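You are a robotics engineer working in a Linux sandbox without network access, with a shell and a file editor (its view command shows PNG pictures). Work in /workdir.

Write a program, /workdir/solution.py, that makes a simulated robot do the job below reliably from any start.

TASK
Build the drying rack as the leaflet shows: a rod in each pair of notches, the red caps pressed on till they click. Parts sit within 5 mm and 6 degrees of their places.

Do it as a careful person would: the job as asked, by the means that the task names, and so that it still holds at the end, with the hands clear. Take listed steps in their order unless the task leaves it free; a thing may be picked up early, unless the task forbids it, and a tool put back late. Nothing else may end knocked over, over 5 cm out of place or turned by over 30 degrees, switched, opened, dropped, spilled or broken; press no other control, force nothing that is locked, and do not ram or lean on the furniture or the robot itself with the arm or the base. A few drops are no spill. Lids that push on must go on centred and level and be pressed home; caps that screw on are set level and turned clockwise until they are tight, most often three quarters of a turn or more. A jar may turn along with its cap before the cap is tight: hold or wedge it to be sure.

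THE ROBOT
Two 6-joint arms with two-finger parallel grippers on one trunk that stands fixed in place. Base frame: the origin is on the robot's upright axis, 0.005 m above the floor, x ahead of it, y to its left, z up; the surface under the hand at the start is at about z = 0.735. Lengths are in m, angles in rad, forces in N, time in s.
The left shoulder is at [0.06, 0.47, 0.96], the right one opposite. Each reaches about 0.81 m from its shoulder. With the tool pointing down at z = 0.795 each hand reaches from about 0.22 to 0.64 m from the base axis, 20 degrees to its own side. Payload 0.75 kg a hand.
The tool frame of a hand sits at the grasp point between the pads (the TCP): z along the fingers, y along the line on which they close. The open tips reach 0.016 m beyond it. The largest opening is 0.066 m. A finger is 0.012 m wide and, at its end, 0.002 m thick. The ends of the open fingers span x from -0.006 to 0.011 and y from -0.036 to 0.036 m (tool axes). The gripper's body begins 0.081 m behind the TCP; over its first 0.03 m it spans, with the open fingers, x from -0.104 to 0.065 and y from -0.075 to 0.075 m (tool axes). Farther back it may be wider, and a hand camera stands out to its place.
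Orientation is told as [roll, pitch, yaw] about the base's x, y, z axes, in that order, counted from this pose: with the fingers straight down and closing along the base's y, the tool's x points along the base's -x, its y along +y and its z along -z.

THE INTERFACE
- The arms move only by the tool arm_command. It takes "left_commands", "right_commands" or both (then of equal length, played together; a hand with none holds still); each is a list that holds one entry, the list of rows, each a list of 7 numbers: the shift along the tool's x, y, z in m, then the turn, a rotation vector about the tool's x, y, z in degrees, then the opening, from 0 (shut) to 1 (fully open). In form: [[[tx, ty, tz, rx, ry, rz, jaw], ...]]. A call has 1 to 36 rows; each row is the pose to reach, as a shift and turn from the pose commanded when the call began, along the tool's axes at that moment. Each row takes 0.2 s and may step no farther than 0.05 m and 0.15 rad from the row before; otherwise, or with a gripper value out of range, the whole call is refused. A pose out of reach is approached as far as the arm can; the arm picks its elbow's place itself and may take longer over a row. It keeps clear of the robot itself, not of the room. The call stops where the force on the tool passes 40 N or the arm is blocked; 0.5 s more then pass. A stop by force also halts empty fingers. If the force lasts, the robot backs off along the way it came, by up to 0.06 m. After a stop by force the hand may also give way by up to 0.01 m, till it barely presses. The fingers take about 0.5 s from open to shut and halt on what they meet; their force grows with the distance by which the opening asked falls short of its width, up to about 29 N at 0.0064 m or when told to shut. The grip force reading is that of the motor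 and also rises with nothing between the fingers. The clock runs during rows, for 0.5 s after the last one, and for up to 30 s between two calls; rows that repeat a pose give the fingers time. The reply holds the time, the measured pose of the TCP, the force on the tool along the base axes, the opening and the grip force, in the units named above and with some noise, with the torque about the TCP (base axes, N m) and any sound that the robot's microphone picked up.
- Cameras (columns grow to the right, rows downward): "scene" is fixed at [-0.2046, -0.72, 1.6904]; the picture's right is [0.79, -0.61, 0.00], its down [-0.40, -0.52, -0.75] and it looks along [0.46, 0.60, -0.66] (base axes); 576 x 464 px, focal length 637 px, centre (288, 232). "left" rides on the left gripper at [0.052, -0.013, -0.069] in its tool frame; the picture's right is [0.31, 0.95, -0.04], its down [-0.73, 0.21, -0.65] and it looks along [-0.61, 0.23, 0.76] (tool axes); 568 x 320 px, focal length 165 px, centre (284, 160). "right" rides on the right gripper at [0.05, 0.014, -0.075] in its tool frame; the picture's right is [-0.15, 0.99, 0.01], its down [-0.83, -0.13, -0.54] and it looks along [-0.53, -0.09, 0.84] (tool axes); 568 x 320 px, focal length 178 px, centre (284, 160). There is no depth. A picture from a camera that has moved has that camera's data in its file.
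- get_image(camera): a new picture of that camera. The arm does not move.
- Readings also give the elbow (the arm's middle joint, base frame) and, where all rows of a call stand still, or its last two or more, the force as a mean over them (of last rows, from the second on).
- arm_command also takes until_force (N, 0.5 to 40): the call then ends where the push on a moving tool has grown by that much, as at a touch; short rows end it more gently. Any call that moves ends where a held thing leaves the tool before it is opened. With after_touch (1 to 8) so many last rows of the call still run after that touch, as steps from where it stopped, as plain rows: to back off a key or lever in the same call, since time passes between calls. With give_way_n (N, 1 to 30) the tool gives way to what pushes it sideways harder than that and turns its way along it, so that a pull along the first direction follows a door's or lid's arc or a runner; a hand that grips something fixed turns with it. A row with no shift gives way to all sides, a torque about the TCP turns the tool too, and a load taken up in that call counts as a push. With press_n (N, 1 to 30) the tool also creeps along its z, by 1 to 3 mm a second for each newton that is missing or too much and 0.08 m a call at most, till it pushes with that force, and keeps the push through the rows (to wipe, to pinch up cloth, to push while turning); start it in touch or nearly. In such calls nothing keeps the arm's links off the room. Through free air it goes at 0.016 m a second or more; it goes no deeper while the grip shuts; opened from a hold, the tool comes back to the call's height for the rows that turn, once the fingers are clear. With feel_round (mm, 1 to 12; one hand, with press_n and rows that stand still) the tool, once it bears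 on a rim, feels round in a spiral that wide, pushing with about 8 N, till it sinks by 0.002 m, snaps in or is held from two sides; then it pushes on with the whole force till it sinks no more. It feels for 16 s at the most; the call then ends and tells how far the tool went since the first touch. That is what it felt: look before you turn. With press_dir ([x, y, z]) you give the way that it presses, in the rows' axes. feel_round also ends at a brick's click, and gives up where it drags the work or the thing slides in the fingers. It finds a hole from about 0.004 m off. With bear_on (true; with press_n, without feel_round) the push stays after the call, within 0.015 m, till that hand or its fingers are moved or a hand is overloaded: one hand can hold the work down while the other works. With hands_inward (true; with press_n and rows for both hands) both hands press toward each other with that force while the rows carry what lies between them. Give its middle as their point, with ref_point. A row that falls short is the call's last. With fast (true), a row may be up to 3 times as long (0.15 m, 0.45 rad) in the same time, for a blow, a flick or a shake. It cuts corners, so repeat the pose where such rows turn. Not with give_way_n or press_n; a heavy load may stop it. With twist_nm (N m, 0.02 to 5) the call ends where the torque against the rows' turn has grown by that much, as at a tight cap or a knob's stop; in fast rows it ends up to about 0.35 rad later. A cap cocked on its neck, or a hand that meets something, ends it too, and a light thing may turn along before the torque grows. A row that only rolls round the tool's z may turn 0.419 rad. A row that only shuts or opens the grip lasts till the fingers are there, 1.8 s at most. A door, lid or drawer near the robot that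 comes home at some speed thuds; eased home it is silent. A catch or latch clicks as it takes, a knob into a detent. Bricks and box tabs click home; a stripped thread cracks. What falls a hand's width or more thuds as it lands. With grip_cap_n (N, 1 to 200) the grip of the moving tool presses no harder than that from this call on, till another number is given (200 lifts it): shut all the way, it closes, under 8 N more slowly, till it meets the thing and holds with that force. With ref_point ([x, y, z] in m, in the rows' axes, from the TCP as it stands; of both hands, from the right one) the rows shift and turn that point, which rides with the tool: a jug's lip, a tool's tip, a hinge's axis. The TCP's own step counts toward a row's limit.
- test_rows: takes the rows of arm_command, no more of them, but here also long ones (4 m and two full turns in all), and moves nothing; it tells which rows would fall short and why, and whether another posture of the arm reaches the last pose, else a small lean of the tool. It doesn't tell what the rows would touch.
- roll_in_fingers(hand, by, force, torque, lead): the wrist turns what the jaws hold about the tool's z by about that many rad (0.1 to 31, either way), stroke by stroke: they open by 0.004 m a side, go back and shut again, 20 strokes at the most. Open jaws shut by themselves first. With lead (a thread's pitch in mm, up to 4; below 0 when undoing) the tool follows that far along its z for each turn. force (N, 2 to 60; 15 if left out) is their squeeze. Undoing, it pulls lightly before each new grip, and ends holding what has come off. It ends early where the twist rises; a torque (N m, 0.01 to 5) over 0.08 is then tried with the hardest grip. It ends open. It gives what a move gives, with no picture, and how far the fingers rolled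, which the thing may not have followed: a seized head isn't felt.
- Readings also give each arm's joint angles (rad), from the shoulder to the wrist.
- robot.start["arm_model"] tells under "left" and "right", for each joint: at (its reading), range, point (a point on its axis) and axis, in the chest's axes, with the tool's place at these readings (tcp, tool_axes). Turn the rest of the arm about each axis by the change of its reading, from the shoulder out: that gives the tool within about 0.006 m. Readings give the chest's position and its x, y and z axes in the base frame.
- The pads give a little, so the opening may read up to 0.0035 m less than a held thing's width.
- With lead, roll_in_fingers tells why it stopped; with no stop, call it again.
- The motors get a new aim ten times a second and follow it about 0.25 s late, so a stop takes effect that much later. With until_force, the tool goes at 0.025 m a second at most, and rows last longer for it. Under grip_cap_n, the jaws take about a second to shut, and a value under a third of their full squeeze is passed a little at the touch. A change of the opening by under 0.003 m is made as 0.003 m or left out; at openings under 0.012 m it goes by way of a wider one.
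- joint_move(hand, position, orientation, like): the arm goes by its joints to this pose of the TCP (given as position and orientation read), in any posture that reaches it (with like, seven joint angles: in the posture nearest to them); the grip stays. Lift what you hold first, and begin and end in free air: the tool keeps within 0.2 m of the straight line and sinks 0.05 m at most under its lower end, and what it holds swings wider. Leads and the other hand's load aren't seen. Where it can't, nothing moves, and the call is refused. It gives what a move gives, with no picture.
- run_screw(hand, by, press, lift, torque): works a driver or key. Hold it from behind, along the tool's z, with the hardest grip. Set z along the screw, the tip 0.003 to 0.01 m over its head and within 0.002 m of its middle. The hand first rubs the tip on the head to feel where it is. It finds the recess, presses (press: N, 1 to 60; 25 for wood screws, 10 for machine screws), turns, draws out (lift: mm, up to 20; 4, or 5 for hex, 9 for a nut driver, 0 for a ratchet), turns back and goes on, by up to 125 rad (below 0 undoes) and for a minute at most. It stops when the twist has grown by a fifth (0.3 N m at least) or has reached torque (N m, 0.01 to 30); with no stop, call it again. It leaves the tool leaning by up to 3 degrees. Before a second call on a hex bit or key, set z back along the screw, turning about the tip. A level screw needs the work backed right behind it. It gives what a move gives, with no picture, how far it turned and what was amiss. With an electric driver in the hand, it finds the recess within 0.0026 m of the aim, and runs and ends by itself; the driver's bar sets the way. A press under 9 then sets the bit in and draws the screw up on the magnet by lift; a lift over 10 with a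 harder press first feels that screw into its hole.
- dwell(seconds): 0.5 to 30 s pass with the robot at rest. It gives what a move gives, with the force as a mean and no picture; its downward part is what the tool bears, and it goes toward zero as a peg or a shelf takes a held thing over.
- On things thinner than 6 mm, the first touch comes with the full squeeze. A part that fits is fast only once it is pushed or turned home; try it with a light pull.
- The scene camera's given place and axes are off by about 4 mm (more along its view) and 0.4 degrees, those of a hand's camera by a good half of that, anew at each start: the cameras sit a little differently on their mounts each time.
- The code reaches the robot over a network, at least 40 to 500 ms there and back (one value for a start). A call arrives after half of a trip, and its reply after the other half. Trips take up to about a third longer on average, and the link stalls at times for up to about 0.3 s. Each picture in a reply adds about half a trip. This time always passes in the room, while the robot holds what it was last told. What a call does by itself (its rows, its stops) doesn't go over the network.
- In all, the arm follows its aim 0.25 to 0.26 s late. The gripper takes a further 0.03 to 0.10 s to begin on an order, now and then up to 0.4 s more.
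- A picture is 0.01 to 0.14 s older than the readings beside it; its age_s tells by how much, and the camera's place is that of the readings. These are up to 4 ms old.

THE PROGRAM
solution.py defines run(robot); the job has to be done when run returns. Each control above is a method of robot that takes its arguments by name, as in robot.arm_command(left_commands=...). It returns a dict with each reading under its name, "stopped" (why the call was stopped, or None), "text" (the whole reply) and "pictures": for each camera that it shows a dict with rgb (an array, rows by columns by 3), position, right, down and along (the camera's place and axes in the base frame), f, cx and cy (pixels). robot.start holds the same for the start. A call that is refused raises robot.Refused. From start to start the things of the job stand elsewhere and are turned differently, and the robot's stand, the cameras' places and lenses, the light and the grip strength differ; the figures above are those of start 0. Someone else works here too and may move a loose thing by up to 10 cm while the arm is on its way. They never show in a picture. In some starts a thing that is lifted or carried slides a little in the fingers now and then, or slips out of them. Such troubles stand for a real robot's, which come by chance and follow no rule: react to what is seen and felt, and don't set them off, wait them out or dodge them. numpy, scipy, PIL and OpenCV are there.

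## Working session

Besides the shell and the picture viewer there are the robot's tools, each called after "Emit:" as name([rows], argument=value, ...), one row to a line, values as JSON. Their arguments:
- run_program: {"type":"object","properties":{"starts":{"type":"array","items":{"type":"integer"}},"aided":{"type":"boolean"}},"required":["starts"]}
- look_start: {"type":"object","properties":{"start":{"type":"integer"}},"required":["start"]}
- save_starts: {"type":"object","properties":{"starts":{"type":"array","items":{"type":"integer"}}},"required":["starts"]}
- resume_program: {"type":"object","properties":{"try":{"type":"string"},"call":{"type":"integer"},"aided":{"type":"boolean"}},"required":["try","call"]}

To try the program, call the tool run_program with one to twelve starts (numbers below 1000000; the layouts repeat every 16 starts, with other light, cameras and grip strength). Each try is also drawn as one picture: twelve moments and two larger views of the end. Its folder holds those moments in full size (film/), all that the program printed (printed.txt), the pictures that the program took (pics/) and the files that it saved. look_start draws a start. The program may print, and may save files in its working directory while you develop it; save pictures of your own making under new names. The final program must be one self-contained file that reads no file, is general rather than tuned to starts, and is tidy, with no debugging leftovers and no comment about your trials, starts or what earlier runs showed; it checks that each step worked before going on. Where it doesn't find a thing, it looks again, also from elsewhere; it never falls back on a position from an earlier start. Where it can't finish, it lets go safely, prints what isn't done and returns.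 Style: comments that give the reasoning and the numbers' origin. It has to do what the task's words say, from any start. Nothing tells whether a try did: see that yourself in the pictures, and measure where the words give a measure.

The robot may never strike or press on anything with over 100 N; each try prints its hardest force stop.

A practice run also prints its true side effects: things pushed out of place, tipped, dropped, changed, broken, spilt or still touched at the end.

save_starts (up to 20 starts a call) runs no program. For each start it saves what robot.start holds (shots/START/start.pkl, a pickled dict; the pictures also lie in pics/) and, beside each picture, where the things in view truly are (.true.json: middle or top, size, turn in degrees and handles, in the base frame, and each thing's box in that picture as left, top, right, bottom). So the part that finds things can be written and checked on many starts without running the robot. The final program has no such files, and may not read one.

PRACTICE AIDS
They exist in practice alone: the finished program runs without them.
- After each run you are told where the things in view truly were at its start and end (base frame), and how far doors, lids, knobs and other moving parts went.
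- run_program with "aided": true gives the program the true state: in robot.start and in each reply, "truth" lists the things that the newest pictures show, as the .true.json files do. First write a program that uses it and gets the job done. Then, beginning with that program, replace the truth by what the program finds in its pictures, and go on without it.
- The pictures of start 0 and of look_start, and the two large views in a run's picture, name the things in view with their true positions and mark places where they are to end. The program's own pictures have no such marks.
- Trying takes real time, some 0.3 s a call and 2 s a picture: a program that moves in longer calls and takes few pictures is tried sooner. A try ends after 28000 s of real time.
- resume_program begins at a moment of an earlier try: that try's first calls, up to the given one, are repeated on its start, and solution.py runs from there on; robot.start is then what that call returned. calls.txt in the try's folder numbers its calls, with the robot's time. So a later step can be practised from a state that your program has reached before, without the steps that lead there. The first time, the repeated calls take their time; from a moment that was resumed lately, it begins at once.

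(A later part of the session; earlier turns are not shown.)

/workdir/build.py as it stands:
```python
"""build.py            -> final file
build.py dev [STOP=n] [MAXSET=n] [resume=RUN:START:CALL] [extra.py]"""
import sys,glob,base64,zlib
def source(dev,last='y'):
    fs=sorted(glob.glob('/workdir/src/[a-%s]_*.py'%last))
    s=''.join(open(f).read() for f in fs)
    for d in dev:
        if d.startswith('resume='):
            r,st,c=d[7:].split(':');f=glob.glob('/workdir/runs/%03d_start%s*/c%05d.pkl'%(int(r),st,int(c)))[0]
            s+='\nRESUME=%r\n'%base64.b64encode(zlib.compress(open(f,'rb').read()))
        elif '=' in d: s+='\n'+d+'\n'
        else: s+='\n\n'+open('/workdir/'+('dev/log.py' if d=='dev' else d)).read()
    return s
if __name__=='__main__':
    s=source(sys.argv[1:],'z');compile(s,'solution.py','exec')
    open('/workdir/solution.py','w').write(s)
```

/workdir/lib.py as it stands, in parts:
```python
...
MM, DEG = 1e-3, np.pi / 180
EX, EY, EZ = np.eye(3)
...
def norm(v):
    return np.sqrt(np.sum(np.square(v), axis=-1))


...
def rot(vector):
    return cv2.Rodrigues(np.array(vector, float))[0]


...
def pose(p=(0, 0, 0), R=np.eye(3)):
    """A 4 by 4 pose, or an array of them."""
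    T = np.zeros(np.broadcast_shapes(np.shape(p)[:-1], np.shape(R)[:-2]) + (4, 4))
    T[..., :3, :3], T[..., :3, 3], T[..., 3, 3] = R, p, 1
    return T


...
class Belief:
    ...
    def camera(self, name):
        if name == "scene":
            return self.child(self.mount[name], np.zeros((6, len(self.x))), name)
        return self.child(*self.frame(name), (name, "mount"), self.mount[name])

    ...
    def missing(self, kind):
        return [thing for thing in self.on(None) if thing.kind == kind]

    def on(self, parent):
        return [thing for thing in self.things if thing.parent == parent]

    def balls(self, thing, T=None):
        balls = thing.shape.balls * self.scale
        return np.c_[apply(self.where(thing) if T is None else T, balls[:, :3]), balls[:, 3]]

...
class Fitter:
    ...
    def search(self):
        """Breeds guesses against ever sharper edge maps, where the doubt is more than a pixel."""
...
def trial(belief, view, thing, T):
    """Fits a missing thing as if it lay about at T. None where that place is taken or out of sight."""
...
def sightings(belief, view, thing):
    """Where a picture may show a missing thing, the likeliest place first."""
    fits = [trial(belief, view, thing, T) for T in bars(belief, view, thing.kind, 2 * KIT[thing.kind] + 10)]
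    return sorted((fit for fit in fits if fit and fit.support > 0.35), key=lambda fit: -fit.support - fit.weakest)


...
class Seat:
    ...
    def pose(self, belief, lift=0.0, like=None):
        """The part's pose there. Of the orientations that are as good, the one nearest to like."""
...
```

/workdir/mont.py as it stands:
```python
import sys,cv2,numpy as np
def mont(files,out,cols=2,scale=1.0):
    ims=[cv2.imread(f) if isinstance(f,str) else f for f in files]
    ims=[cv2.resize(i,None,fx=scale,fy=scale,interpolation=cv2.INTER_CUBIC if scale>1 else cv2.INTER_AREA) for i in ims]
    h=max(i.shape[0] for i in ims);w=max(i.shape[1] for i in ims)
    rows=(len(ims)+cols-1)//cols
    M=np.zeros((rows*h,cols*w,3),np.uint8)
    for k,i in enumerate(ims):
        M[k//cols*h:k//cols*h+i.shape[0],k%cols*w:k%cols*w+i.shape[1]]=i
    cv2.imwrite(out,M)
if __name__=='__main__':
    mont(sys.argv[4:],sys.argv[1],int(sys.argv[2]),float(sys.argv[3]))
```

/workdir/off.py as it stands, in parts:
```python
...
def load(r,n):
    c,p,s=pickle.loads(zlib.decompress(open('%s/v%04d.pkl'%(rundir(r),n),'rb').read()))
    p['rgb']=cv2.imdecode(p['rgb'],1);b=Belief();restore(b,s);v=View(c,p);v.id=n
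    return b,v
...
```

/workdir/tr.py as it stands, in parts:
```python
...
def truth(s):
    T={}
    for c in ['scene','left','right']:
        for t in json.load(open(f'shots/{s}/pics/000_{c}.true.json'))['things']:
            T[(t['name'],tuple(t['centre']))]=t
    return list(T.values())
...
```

View /workdir/tmp/a.png

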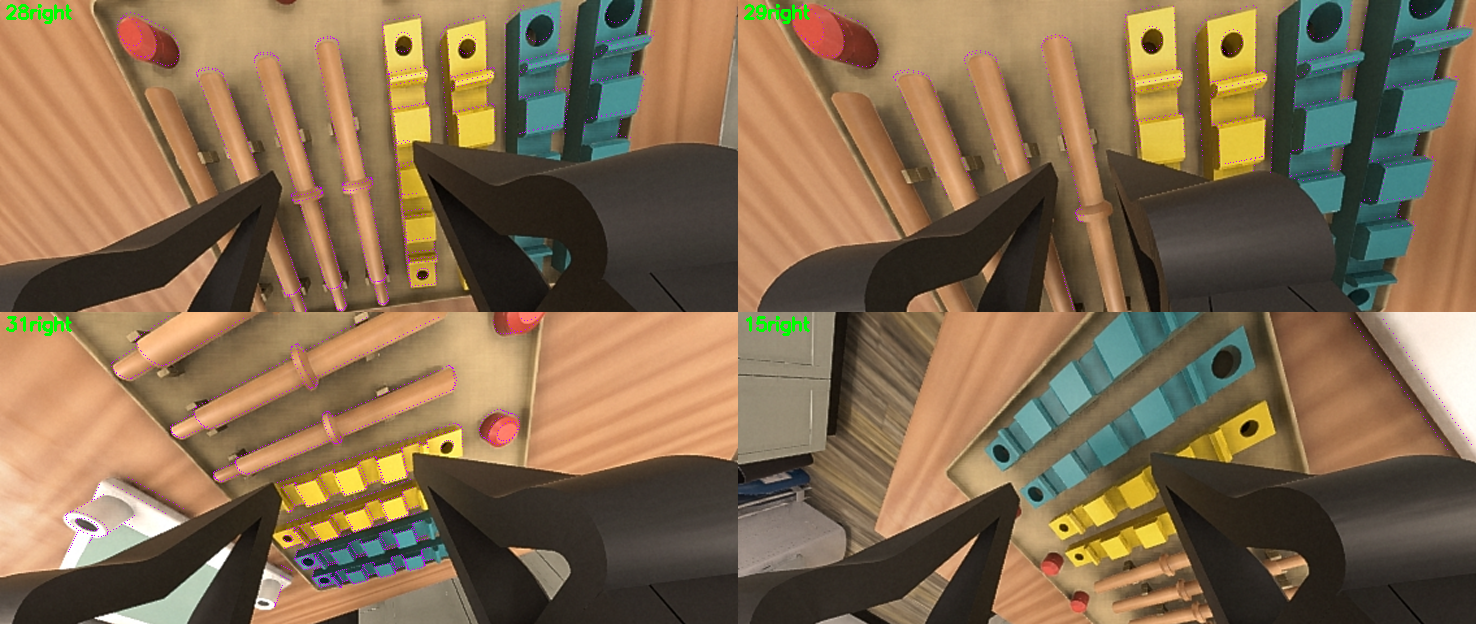

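```bash
cd /workdir && cat tr.py | head -20; cat > t_find3.py <<'EOF'
"""t_find3.py kind RUN:START... : sightings on the seek views, true (T; R = reversed) against false (F)"""
from off import *
import re
kind=sys.argv[1]
for run in sys.argv[2:]:
    s=int(run.split(':')[1]);tr=[x for x in truth(s%16) if kind.split()[-1] in x['name']]
    for n in range(15,46):
        b,v=load(run,n)
        if b.on('left') or b.on('right'): break
        if v.camera=='scene': continue
        for t in b.things:
            if t.kind==kind: t.parent=None
        th=b.missing(kind)[0];o=''
        for f in sightings(b,v,th):
            f=trial(b,v,th,f.pose)
            if not f or f.support<.45: continue
            m=b.balls(th,f.pose)[:,:3].mean(0);d=[norm(m[:2]-x['centre'][:2]) for x in tr];i=np.argmin(d)
            R=rot(tr[i]['yaw']*DEG*EZ)[:,1]
            tag='F' if d[i]>.016 else ('T%d'%i if R@f.pose[:3,2]>0 else 'R%d'%i)
            o+=' %s:%d/%d/%d'%(tag,f.support*100,f.weakest*100,f.share*100)
        print(s,n,v.camera[0],o[:210],flush=True)
EOF
export OMP_NUM_THREADS=1; python t_find3.py post 14:48 14:49 14:52 > tmp/p1 & python t_find3.py post 14:53 14:56 14:55 > tmp/p2; wait; cat tmp/p1 tmp/p2
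```

```text
import json,pickle,numpy as np
def truth(s):
    T={}
    for c in ['scene','left','right']:
        for t in json.load(open(f'shots/{s}/pics/000_{c}.true.json'))['things']:
            T[(t['name'],tuple(t['centre']))]=t
    return list(T.values())
def start(s): return pickle.load(open(f'shots/{s}/start.pkl','rb'))
48 15 r  T3:77/61/50 F:55/36/58 F:75/59/50 F:48/31/52
48 16 r  T1:74/59/85 T3:75/59/78 T1:74/58/86 F:76/62/52 T0:76/46/90 F:68/51/49 T0:56/45/93 F:70/58/46
48 17 r  T2:71/51/100 T3:71/47/100 T2:67/42/100 T1:66/40/80 T2:65/42/100 T1:64/34/81 F:46/10/100
48 18 r  T2:85/78/36 F:85/77/39 T1:75/50/91 F:62/40/62 F:60/14/78 F:49/2/82
48 19 r  T3:76/50/86 F:64/48/56 T2:74/24/55
48 20 l  F:45/32/53 F:53/17/68 F:54/7/37 F:47/10/81
48 21 l  F:55/27/43 F:46/18/76 F:47/6/81
48 22 l  F:47/11/100 F:47/6/56 F:46/20/43 F:58/6/20 F:51/10/58
48 23 r  F:68/48/50 T3:69/51/54 T3:68/50/54 F:75/60/43 R0:46/21/100 T0:50/31/99 R1:47/14/39 F:63/32/44
48 24 l  F:59/48/22 F:62/0/52
48 25 r  T0:82/63/93 T1:77/64/46 T1:78/64/46 T0:83/64/94 F:55/23/87 F:50/35/55 T3:77/69/47
48 26 l  F:46/11/100 F:49/9/100
48 27 r  T1:73/60/100 T0:75/57/100 R2:45/25/67 T0:45/24/100
48 28 r  T0:71/60/100 T1:73/38/38 T0:72/55/100 T0:71/52/100 T2:80/58/21 R1:64/34/61 F:71/0/57 R0:54/4/82 F:46/14/29
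49 15 r  T1:71/57/51 T1:64/54/51 F:46/10/85 F:56/21/37 F:55/18/38 F:55/20/35 F:59/29/71 F:46/19/86
49 16 r  T3:65/49/97 F:75/2/55 T0:76/40/82 R3:52/13/88 F:61/0/56 F:45/7/63
49 17 r  T3:59/29/100 F:54/17/50 F:54/6/35 F:54/40/62
49 18 r  T1:69/52/100 T1:68/51/100 T2:56/32/100 T3:47/32/100 F:52/15/100
49 19 r  T3:77/68/100 T3:77/67/100 F:62/8/48
49 20 l 
49 21 l  F:53/23/81 F:54/24/100 F:52/19/100 F:56/17/66 F:55/0/28 F:53/12/100 F:47/18/100 F:61/3/43 F:58/0/41 F:45/14/100 F:59/0/40 F:46/14/88 F:48/5/46 F:53/3/53
49 22 l  F:54/28/97 F:58/27/100 F:55/13/100 F:56/8/100
49 23 l 
49 24 l  F:57/17/100 F:59/4/29 F:68/1/47 F:56/13/100 F:45/7/90 F:51/5/100 F:50/8/33
49 25 l 
49 26 l  F:55/47/17 F:77/1/26 F:66/14/54 F:66/40/18 F:50/0/60
49 27 l  F:57/42/12 F:61/48/12 F:49/15/56 F:52/13/56
49 28 l  F:49/9/88
49 29 r  F:67/48/5 F:45/31/58 F:59/5/89 F:46/5/55
49 31 l  F:55/11/17
49 32 l  F:48/27/32 F:53/16/55
49 33 l  F:47/38/56
49 34 r  F:46/16/42 F:46/15/42
49 35 l  T3:66/56/100 F:59/36/70 R3:50/28/83 F:51/10/39
49 36 l  F:61/12/55 F:54/11/79 F:45/11/77
49 37 r  T3:49/27/69 F:47/7/64 F:48/3/51 F:46/0/34
49 38 r  T1:74/50/95 F:48/27/90 R0:50/23/100 F:57/17/83 F:54/28/80 R2:64/7/27 F:55/18/94 F:45/18/100 F:47/14/52 F:51/7/27 F:53/17/89 F:50/19/89 F:45/16/92
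49 39 r  R3:65/13/37 T3:85/84/12 F:46/20/87 F:71/34/30 F:72/72/5 F:48/15/13
49 40 r  T3:77/71/88 T3:78/71/88 T1:68/46/63 F:55/20/62 T0:48/33/100 F:46/35/86 R0:46/16/99 F:45/13/47
49 41 r  F:53/46/21 F:54/36/19 F:45/26/92 F:46/7/55 F:54/11/83 F:51/8/87
49 42 r  T2:69/56/96 T2:66/56/96 F:56/37/82 T3:64/42/100 F:61/37/83 F:53/28/43 R2:56/27/80 F:48/18/100 F:45/14/100 F:46/10/100 F:54/15/41
49 43 l  F:45/6/50
49 44 l  F:74/47/27 F:62/27/26 F:66/38/56 F:62/31/100 F:56/20/100 F:45/19/40 F:54/11/100 F:54/12/100 F:51/16/83 F:49/6/75
52 15 r  T3:78/60/40 F:78/60/39 T3:77/59/40 T1:69/50/85 T1:68/51/86 T2:68/47/60 T2:67/47/60 F:61/31/51 F:61/44/52 F:66/40/45 F:55/27/40 F:50/29/51 F:52/1/55
52 16 r  F:57/32/66 F:69/2/54 F:51/16/71 F:54/7/88 F:50/2/18
52 17 r  F:47/24/33
52 18 r  F:71/53/27 F:76/1/38 F:49/9/100 F:47/10/84 F:47/45/35
52 19 l  F:52/43/40 F:56/19/100 F:48/0/52 F:53/42/39 F:52/13/100 F:58/0/39 F:57/0/38 F:56/0/59 F:62/0/48 F:63/0/42 F:46/4/52
52 20 l  F:54/25/39 F:53/21/100 F:60/2/39 F:59/0/40 F:58/1/38 F:56/1/36 F:50/6/57 F:59/25/63 F:52/19/72
52 21 l  F:53/25/100 F:50/13/100 F:52/16/100 F:56/6/87 F:45/11/100 F:49/3/85 F:47/8/54 F:46/3/55 F:52/9/88 F:56/7/87
52 22 l  F:55/49/21 F:62/14/54 F:51/16/53 F:60/13/77 F:49/9/100 F:45/7/92 F:46/0/57
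52 23 r  T1:83/66/100 T1:83/65/100 T2:72/56/83 F:54/13/55 F:50/12/83 R1:45/17/100
52 24 r  T0:86/74/96 T2:77/71/45 T3:75/64/46 F:50/30/50 T3:56/31/46 R3:55/3/55 F:47/28/100 R2:49/20/66 F:48/47/56 F:46/29/57 R3:47/14/78 F:58/25/43
52 25 r  T3:64/24/65 T3:62/22/61 F:59/21/42 F:67/44/42 T2:68/47/46 T2:58/24/54 T3:60/26/77 F:56/24/98 F:77/54/39 T1:76/53/40 R3:52/4/67 R3:53/4/73 R3:53/2/76 F:45/20/100
52 26 r  T2:65/45/100 T1:75/61/100 T2:64/41/100 T1:63/40/100 F:53/22/70 F:45/18/98 F:50/19/77 F:82/68/28
52 27 r  F:59/8/88 F:46/40/21 F:47/14/100 F:53/7/91 F:51/9/80 F:51/0/63 F:49/16/93
52 28 r  T3:78/66/82 T3:79/67/82 T2:75/60/81 F:51/21/100 F:53/23/73 F:47/18/78 F:51/5/61 F:51/15/76 F:48/6/63
52 29 r  F:81/81/8 F:61/37/23 F:74/68/28 F:52/32/40 F:53/10/55
53 15 r  T1:73/58/55 T1:74/58/54 T3:73/49/41 F:72/48/40 T3:72/47/41 T0:59/24/48 T2:57/14/42 T2:58/13/43 F:64/20/59 R2:49/9/55
53 16 r  T3:80/76/67 R3:57/29/68 F:47/6/86
53 17 r  F:45/33/100 F:48/31/91 F:48/12/100 F:55/9/72 F:55/0/32
53 18 l  F:54/36/57 F:45/24/71 F:56/9/100 F:48/13/100 F:59/15/85 F:56/15/87 F:46/9/84 F:45/4/60 F:51/4/86
53 19 l  F:54/22/100 F:55/12/100
53 20 l  F:52/18/100 F:61/5/40 F:47/12/100 F:55/30/100 F:52/12/72 F:56/1/41 F:46/16/63
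53 21 l  F:61/17/100 F:49/9/62
53 22 r  T3:83/67/100 T2:80/58/99 T1:71/41/36 F:70/40/37 F:47/34/63 F:54/4/71 F:47/6/74 F:50/8/53
53 23 r  T1:84/69/100 T2:80/64/83 T1:84/69/100 T0:75/45/77 F:71/21/42 F:61/10/86 F:54/6/87 F:47/9/52 F:51/5/43 F:52/0/53 F:51/11/47
53 24 r  T3:81/55/82 F:71/53/49 T2:74/47/38 F:74/47/40 T1:72/38/42 T3:80/54/83 F:73/40/45 F:58/22/51 F:70/52/49 F:55/11/40 F:50/7/50 F:49/6/100 F:56/27/55
53 25 r  F:61/22/50 F:54/17/66 F:48/14/100 F:45/23/100 F:58/15/60 F:48/20/94
53 26 r  F:86/82/15 F:50/41/32 F:51/9/79 F:47/36/35 F:54/14/48 F:54/19/47 F:50/17/23 F:62/22/25
53 27 r  F:81/68/40 T1:87/78/39 F:86/77/41 F:59/24/86 F:46/34/40 F:55/18/100 F:51/13/70 F:45/6/88
53 28 r  F:89/89/8 F:86/76/38 F:85/85/8 F:46/20/67 F:55/8/36 F:49/36/69 F:64/0/28
56 15 r  T1:58/28/54 F:61/41/91 F:52/13/68 R3:48/11/86 F:47/15/100 F:45/3/89
56 16 r  T3:83/72/90 T2:74/60/56 T2:48/46/66
56 17 r  T3:66/37/100 T3:64/36/100 T1:53/26/100 T1:56/18/100 T1:53/21/100 R1:53/23/100 F:47/31/46 F:55/28/54 R1:51/21/100 F:54/11/82 F:51/13/70 R3:48/19/100 F:50/9/82
56 18 r  T3:64/33/96 T3:59/28/100 T2:60/27/100 F:64/30/84 T3:62/27/100 F:55/34/100 F:50/33/100 F:47/26/98 F:46/19/50 T1:49/20/100 R1:52/15/100 F:49/9/46 F:51/5/54 F:49/10/58
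56 19 l  F:71/71/8 F:94/94/14 F:86/86/8 F:50/17/41 F:46/6/100 F:63/9/48 F:45/14/69 F:60/34/39
56 20 l  F:47/23/19 F:52/10/51
56 21 l  F:55/20/47 F:52/8/100
56 22 l  F:59/30/42 F:55/3/37 F:46/13/100
56 23 r  F:57/47/100 F:64/38/85 F:55/35/51 F:50/42/100 F:70/16/59 F:62/22/100 F:61/31/93 F:54/21/100 F:59/21/100 F:55/35/81 F:45/10/74 F:53/27/66 F:54/13/100
56 24 r  F:83/69/43 T1:82/68/100 T1:82/68/100 T0:73/54/100 F:49/27/82 F:57/16/84 F:59/15/83 F:55/14/100 F:49/34/100 F:57/7/100 F:54/15/86 F:47/22/100 F:52/18/93 R1:46/20/100 F:49/12/48 R1:48/15/100 F:57/8/75
56 25 r  F:51/14/100
56 26 r 
56 27 r  T0:80/70/76 T2:81/68/53 F:75/58/33 T2:80/68/53 T0:67/49/73 T0:80/70/76 T3:75/58/34 F:47/5/100 F:50/5/87 F:46/7/93 F:53/13/85
56 28 r  T1:81/71/100 T1:81/71/100 T2:80/68/100 T0:79/61/89 T3:80/58/68 F:52/26/54 F:63/22/56
56 29 r  T1:82/72/37 T2:72/46/58 T2:81/65/58 R2:49/29/64 R3:60/10/53 R2:49/25/68 F:46/26/83
55 15 r  F:71/47/18 R2:66/24/53 F:48/40/88 F:54/38/14 F:51/18/49 F:53/27/91 F:45/21/100 F:51/13/76
55 16 r  F:46/44/16 T2:52/31/73 T2:55/33/68 F:47/12/49 T3:53/22/55 F:45/29/75 F:47/25/92 R1:51/10/93 F:65/58/10 R2:50/2/86 R3:48/8/86 R3:47/9/87 R3:45/6/84 F:46/14/30 R1:51/14/100 F:49/5/86
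55 17 r  R3:70/51/46 T3:63/46/68 R3:70/50/46 T3:66/51/65 T1:70/31/86 T1:68/28/86 T2:59/28/77 F:52/47/47 F:53/19/82 F:71/6/55 F:46/34/80 T2:47/19/73 F:56/19/39 F:60/31/68 T1:58/24/87 F:47/6/34 F:61/25/52
55 18 r  T0:54/25/56 F:61/36/11 F:55/17/30 F:46/33/100 F:50/20/84 T1:47/18/53 F:53/28/61 F:51/24/59
55 19 l  F:54/22/59 F:62/9/65 F:47/13/93 F:50/0/60 F:49/2/49 F:51/7/48 F:48/5/50 F:46/2/53
55 20 l  F:50/2/53 F:45/3/86 F:65/26/54 F:45/5/67
55 21 l  F:50/23/79 F:60/8/58 F:56/0/37 F:45/3/82
55 22 l  F:45/5/100
55 23 r  T3:87/78/80 T2:76/66/100 T2:76/67/100 T1:71/60/100 T1:71/60/100 T0:71/54/67 T0:64/32/65 T1:71/60/100 F:54/21/89 R0:67/42/43 F:52/34/37 F:47/22/91
55 24 r  T3:72/48/96 T2:75/48/60 R2:55/28/69 T3:72/48/96 F:70/22/69 F:45/17/53 F:50/17/78 F:48/11/43 F:49/22/88
55 25 l  F:50/50/49 F:56/27/54 F:52/10/84
55 26 l  F:48/13/75
55 27 l 
55 28 r  T3:84/67/100 T2:73/56/100 T2:73/56/100 T3:84/67/100 T1:49/29/71 R1:46/29/69 F:71/3/51 F:46/16/71 T1:46/12/66
55 29 r  F:58/57/9 F:60/0/36 T3:85/72/30 F:54/6/56 T2:66/18/50 T1:76/59/20 F:58/52/21
55 31 r  T3:85/73/100 T2:86/69/87 F:79/66/7 F:52/50/42 F:47/32/100 F:47/0/55
55 32 r  T1:92/79/70 T3:84/76/46 F:47/36/60 F:45/26/67 R0:45/17/100 T0:82/68/99
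55 33 r  T3:83/69/100 T2:69/56/100 T2:69/55/100 T1:70/56/69 F:70/4/51 R3:55/16/100 F:50/16/32
55 34 r  T0:66/45/21 T3:88/77/28 T3:88/77/28 F:66/15/20 T1:71/46/20 F:50/4/56 F:48/1/20 F:49/15/56
55 36 r  T3:84/64/100 T2:63/47/90 F:53/32/73 F:51/31/63 F:49/24/49 F:53/12/75 F:49/10/100 F:45/31/41 F:58/6/84
55 37 r  T0:75/65/65 T3:82/69/76 T1:66/52/82 T2:64/44/81 T1:67/51/82 F:48/17/78 F:71/52/48 F:47/15/100 R2:48/15/49 F:48/20/44
55 38 r  F:47/27/18 F:54/27/15 F:55/41/53 F:46/11/41
```

```bash
cd /workdir && ./lg 14 61 912 958 "step" | cut -c1-130; ./lg 14 61 1120 1131 | cut -c1-130;  ./lg 14 48 1108 1121 "step" | cut -c1-130; ./lg 14 55 772 778 | cut -c1-100
```

```text
912 PRESS right
913 travel l stand_aside [55.4 47.1 98.6] q [0 .5 1.1 0 1.6 -1.2] off 1.9
915 travel r press [67.8 -6.9 101.8] q [.5 .8 .8 .6 .5 2.5] off 3.3
916 see v299 right  base0 .87/253(.3,0) cap8 .78/173(.6,.1)
921 see v300 right  base0 .66/51(.2,0)
921 SETBACK in press the cap isn't on its post
921 STOCK
924 travel r stand_aside [54.3 -59.1 98.5] q [-.3 .5 1.1 0 1.6 2.4] off 3.6
925 see v301 scene  base0 .74/814(.2,.1)
925 see v301 scene  teal1 .58/329(.5,0) teal2 .30/138(.3,0) yell3 .67/551(.6,.1) yell4 .70/539(.7,.1) cap5 .79/78(0,0) cap6 .87/79
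926 travel r vantage [66.3 -9.2 103.2] q [.5 .7 .8 .6 .7 2.0] off 3.4
928 see v302 right  base0 .69/377(.3,.1) cap8 .76/151(.9,.6)
928 SEAT 12 cap [68.7 -6.1 94.6] base [572.7 29.4 747.9] 108.8 scale .9790
928 PRESS right
929 travel r press [68.1 -7.2 101.9] q [.4 .9 .7 1.1 .7 -1.2] off 2.8
930 see v303 right  cap8 .82/192(1.0,.9)
934 see v304 right  cap8 .62/139(.6,.1)
950 see v305 right  cap8 .80/190(1.6,.2)
951 see v306 scene  base0 .76/747(.1,0) cap8 .74/83(1.2,.1)
952 travel r vantage [67.1 -14.7 101.8] q [.3 .7 1.2 1.8 .7 -2.5] off 1.2
953 see v307 right  cap8 .66/125(.4,.1)
954 travel r vantage [62.8 -6.3 102.0] q [.8 .8 .9 -1.2 .9 1.7] off 3.1
955 see v308 right  cap8 .79/126(1.5,.1)
956 travel r vantage [64.2 -7.1 101.6] q [.7 .7 1.0 -.9 .6 1.4] off 4.6
957 see v309 right  cap8 .84/133(.8,.1)
957 SETBACK in measure the post isn't where it should be
957 STOCK
958 travel r stand_aside [54.3 -59.1 98.5] q [-.3 .5 1.1 0 1.6 1.4] off 4.0
1120 travel r take [71.0 -36.5 81.1] q [.2 .9 1.2 -.4 .4 .5] off 2.3
1121 see v350 right  cap7 .92/153(3.1,.3)
1123 step r z42.9 off [1.4 .2 -1.5 .1 .2 -.1]  F [-4.0 -.7 1.2] o34.8
1124 step r z42.4 off [-.9 -.2 -1.0 0 .2 .1]  F [-3.3 -.6 .8] o34.8
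1125 see v351 right  cap7 .90/177(.3,.7)
1126 step r z26.9 off [.4 -3.1 -2.7 -.4 .4 -.4]  F [-4.8 -.1 2.4] o34.6
1127 step r z26.0 off [-.6 -3.0 -1.9 .2 .2 -.3]  F [-6.1 .5 3.2] o34.6
1128 step r z24.4 off [.6 -3.6 -.3 .2 0 -.6]  F [4.0 2.4 2.4] o34.3
1129 step r z24.2 off [-.2 -.3 .2 -.1 .1 -.1] push 0 F [2.5 .8 -.2] o34.6
1130 step r z39.9 off [1.0 2.6 1.8 .2 0 0] push 0 F [4.4 .8 -2.2] o34.8
1131 step r z64.3 off [-.1 1.7 1.8 .1 0 -.1] push 0 F [4.4 .9 -1.8] o34.8
1131 SETBACK in take the fingers don't get round the cap
1131 STOCK
1108 TEXT arm_command  heard: snap
1112 see v330 left  base0 .87/593(.3,0) post19 .54/24(.7,.1) cap7 .68/189(1.1,.1)
1113 see v331 scene  base0 .84/583(.2,.1)
1113 measured cap7 h [-.2] aside .7 turn .1 sd [.9 .6 1.1] 
1113 recheck 15 cap [52.1 5.1 92.3] base [413.9 142.1 734.1] -73.7 scale .9391
1114 see v332 left  base0 .89/594(.1,0)
1115 see v333 scene  base0 .84/583(.1,0) cap5 .71/71(.6,0)
1116 travel l vantage [56.8 8.5 98.1] q [-.4 .9 .7 -1.2 1.3 1.1] off 1.0
1117 see v334 left  cap5 .84/159(1.5,.1)
1118 travel l vantage [51.4 7.0 98.8] q [-.5 .6 1.4 -1.4 1.0 2.0] off 1.1
1119 see v335 left  cap5 .87/174(.3,.1)
1120 travel l vantage [54.3 8.8 98.8] q [-.4 .7 1.3 -1.5 1.0 2.2] off 1.7
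1121 see v336 left  cap5 .77/148(.1,.1)
1121 SETBACK in measure the post isn't where it should be
1121 STOCK
772 step r z47.8 off [1.5 1.6 1.0 -.2 -.1 -.1]  F [0 -.4 1.4] o29.9
773 step r z47.5 off [1.6 2.1 1.3 .2 -.2 0]  F [-1.8 -1.0 -.2] o29.9
774 step r z48.6 off [-.3 .8 .2 .1 .1 -.1]  F [-3.1 -1.1 0] o29.9
775 see v224 right  yell3 .78/738(.8,.5)
776 step r z27.4 off [-.7 .3 -1.1 .2 -.3 -.1]  F [.8 .5 1.2] o29.9
777 took o20.2 grip 32.8
778 TEXT arm_command  stopped in row 3 (right hand): the held thing left the tool; the commanded pos
778 SETBACK in step the right arm stopped: stopped in row 3 (right hand): the held thing left the to
778 STOCK
778 FORGET yell3
```

```bash
cd /workdir && for s in 48 52 53 55 61; do echo == $s; ./lg 14 $s 0 9999 | grep -A1 -E "snap|PRESS" | grep -E "step|PRESS" | cut -c1-100; done; ./lg 14 61 935 949 | cut -c1-100; ./lg 14 61 905 912 | cut -c1-100
```

```text
== 48
855 PRESS left
869 step l z225.0 off [-1.6 .3 -1.6 .2 .4 .1] push 18.0 F [-.1 .3 23.9] o0.0
958 PRESS left
969 step l z223.8 off [-.7 .6 -1.6 .2 .3 -.2] push 8.0 F [.4 -1.8 17.9] o0.0
1007 PRESS left
1021 step l z226.5 off [-.6 .5 -1.3 .2 .2 0] push 13.0 F [1.1 -1.8 17.7] o0.0
1093 PRESS left
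1108 step l z224.6 off [-.3 .9 -1.6 .2 0 0] push 18.0 F [.3 -.4 21.9] o0.0
== 52
829 PRESS left
842 step l z236.1 off [.1 0 -1.2 .2 .1 0] push 13.0 F [2.7 -2.4 16.5] o0.0
978 PRESS right
990 step r z235.3 off [0 -.5 -1.7 0 .2 -.1] push 13.0 F [.6 .1 18.8] o0.0
1066 PRESS left
1079 step l z235.7 off [-.1 0 -2.0 .1 .1 .1] push 13.0 F [-1.7 1.2 17.6] o0.0
1126 PRESS right
1139 step r z235.4 off [-.7 -.3 -2.1 -.2 .2 -.1] push 18.0 F [-1.3 -1.6 23.5] o0.0
== 53
852 PRESS left
864 step l z238.9 off [-.3 .3 -1.2 .1 .1 -.2] push 8.0 F [-2.1 1.1 11.6] o0.0
911 PRESS right
925 step r z241.2 off [-.3 .6 -1.3 0 .1 .1] push 18.0 F [-.5 -.8 21.1] o0.0
962 PRESS left
975 step l z240.4 off [-.5 .8 -1.6 .3 .3 .1] push 13.0 F [.6 -1.0 16.9] o0.0
== 55
927 PRESS right
939 step r z231.2 off [-.4 -.4 -1.2 -.2 .3 -.1] push 13.0 F [.9 -.4 17.2] o0.0
== 61
912 PRESS right
928 PRESS right
961 PRESS right
974 step r z229.9 off [.3 .6 -.8 .1 .3 -.1] push 18.0 F [-.9 -.5 20.1] o0.0
1049 PRESS left
1061 step l z235.7 off [-.7 .2 -1.9 .1 .4 -.2] push 13.0 F [.2 0 15.7] o0.0
1101 PRESS right
1113 step r z235.2 off [-.9 0 -1.6 -.3 .4 .1] push 13.0 F [.1 .4 20.2] o0.0
1215 PRESS left
1228 step l z234.5 off [.3 1.7 -2.1 .3 .3 .1] push 18.0 F [2.2 -1.8 27.5] o0.0
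935 step r z233.3 off [.1 -.1 3.0 0 -.3 .1]  F [1.2 -.7 -1.2] o0.0
936 step r z232.2 off [.8 -.6 -1.5 -.6 .2 0] push 0 F [2.1 .7 4.2] o0.0
937 step r z232.3 off [.7 -.4 -2.6 -.5 0 .1] push 1.0 F [-1.8 -.6 4.2] o0.0
938 step r z232.4 off [.7 -.5 -2.6 -.4 .2 -.1] push 2.0 F [-1.0 .3 3.3] o0.0
939 step r z232.2 off [.7 -.4 -2.3 -.4 .2 0] push 4.0 F [-1.9 -1.0 5.8] o0.0
940 step r z232.0 off [.3 -.1 -2.3 -.2 .5 0] push 8.0 F [.2 -.1 9.1] o0.0
941 step r z231.2 off [.6 -.5 -1.7 -.4 .4 -.2] push 13.0 F [1.3 .8 15.4] o0.0
942 step r z230.1 off [3.1 -4.3 -1.4 -.3 .2 -.5] push 18.0 F [-1.0 .4 18.8] o0.0
943 step r z230.0 off [3.2 -4.2 -2.4 -.3 .4 -.6] push 22.0 F [.7 1.0 23.1] o0.0
944 step r z230.0 off [3.1 -4.1 -2.5 -.2 .6 -.6] push 25.0 F [-1.1 -.3 26.3] o0.0
945 step r z230.0 off [3.1 -4.1 -2.5 -.2 .6 -.6] push 27.0 F [-1.1 .2 27.1] o0.0
946 step r z229.9 off [3.0 -4.0 -2.4 -.2 .6 -.5] push 29.0 F [-.7 .4 28.3] o0.0
947 step r z231.5 off [1.5 -.4 -1.6 -.2 .1 -.2] push 0 F [-1.7 -.2 .5] o0.0
948 step r z264.2 off [-.2 0 2.2 -.1 .2 -.1] push 0 F [.1 .6 -2.3] o0.0
905 step r z220.3 off [1.0 .8 3.8 .3 -.6 -.1] push 1.5 F [-3.4 -.7 .8] o19.9
906 step r z220.6 off [.2 0 -.3 .1 .1 -.1] push 0 F [2.2 1.3 -.5] o19.9
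907 see v297 left  post19 .92/97(.2,.1)
908 see v298 right  post19 .94/134(.5,.2) cap8 .63/103(.8,.9)
908 measured cap8 h [2.5] aside .7 turn 1.4 sd [.7 .9 .5]
909 step r z221.2 off [0 -.2 -.1 0 -.1 -.1] push 0 F [3.2 1.4 -.4] o19.9
911 step r z226.7 off [-1.7 1.1 2.2 0 0 0] push 0 F [6.5 2.6 -1.7] o35.0
912 step r z237.8 off [-1.8 -1.1 1.0 -.2 -.2 .1] push 0 F [5.4 1.7 -.4] o35.0
912 PRESS right
```

```bash
cd /workdir && cat > t_took.py <<'EOF'
import re,glob,sys,numpy as np,collections
W=dict(post=14,rod=12,cap=22,teal=22,yell=22);R=collections.defaultdict(list)
for f in sorted(glob.glob('runs/%s/log.txt'%sys.argv[1])):
    for l in open(f):
        if m:=re.search(r'scale ([\d.]+)',l): k=float(m[1])
        if m:=re.search(r'TAKE \w+ ([a-z]+)\d+.*? z\[(.*?)\]',l): kind=m[1];side=abs(float(m[2].split()[1]))>.5 and kind in('teal','yell')
        if m:=re.search(r'took o([\d.]+)',l): R[kind+'side'*side].append(float(m[1])-W[kind]*k)
for k,v in R.items(): print(k,len(v),np.percentile(v,[0,10,50,90,100]).round(1))
EOF
python t_took.py '01[34]*'
```

```text
post 52 [-1.9 -1.7 -1.6 -1.4 -1.3]
teal 23 [-1.2 -1.1 -1.  -0.9 -0.6]
tealside 10 [-1.1 -1.1 -0.9 -0.8 -0.7]
rod 56 [-1.7 -1.6 -1.5 -1.3 -1.3]
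yell 20 [-1.2 -1.1 -0.9 -0.6 -0.6]
yellside 10 [-0.9 -0.9 -0.8 -0.6 -0.6]
cap 40 [-1.9 -1.6 -1.2 -1.  -0.7]
```

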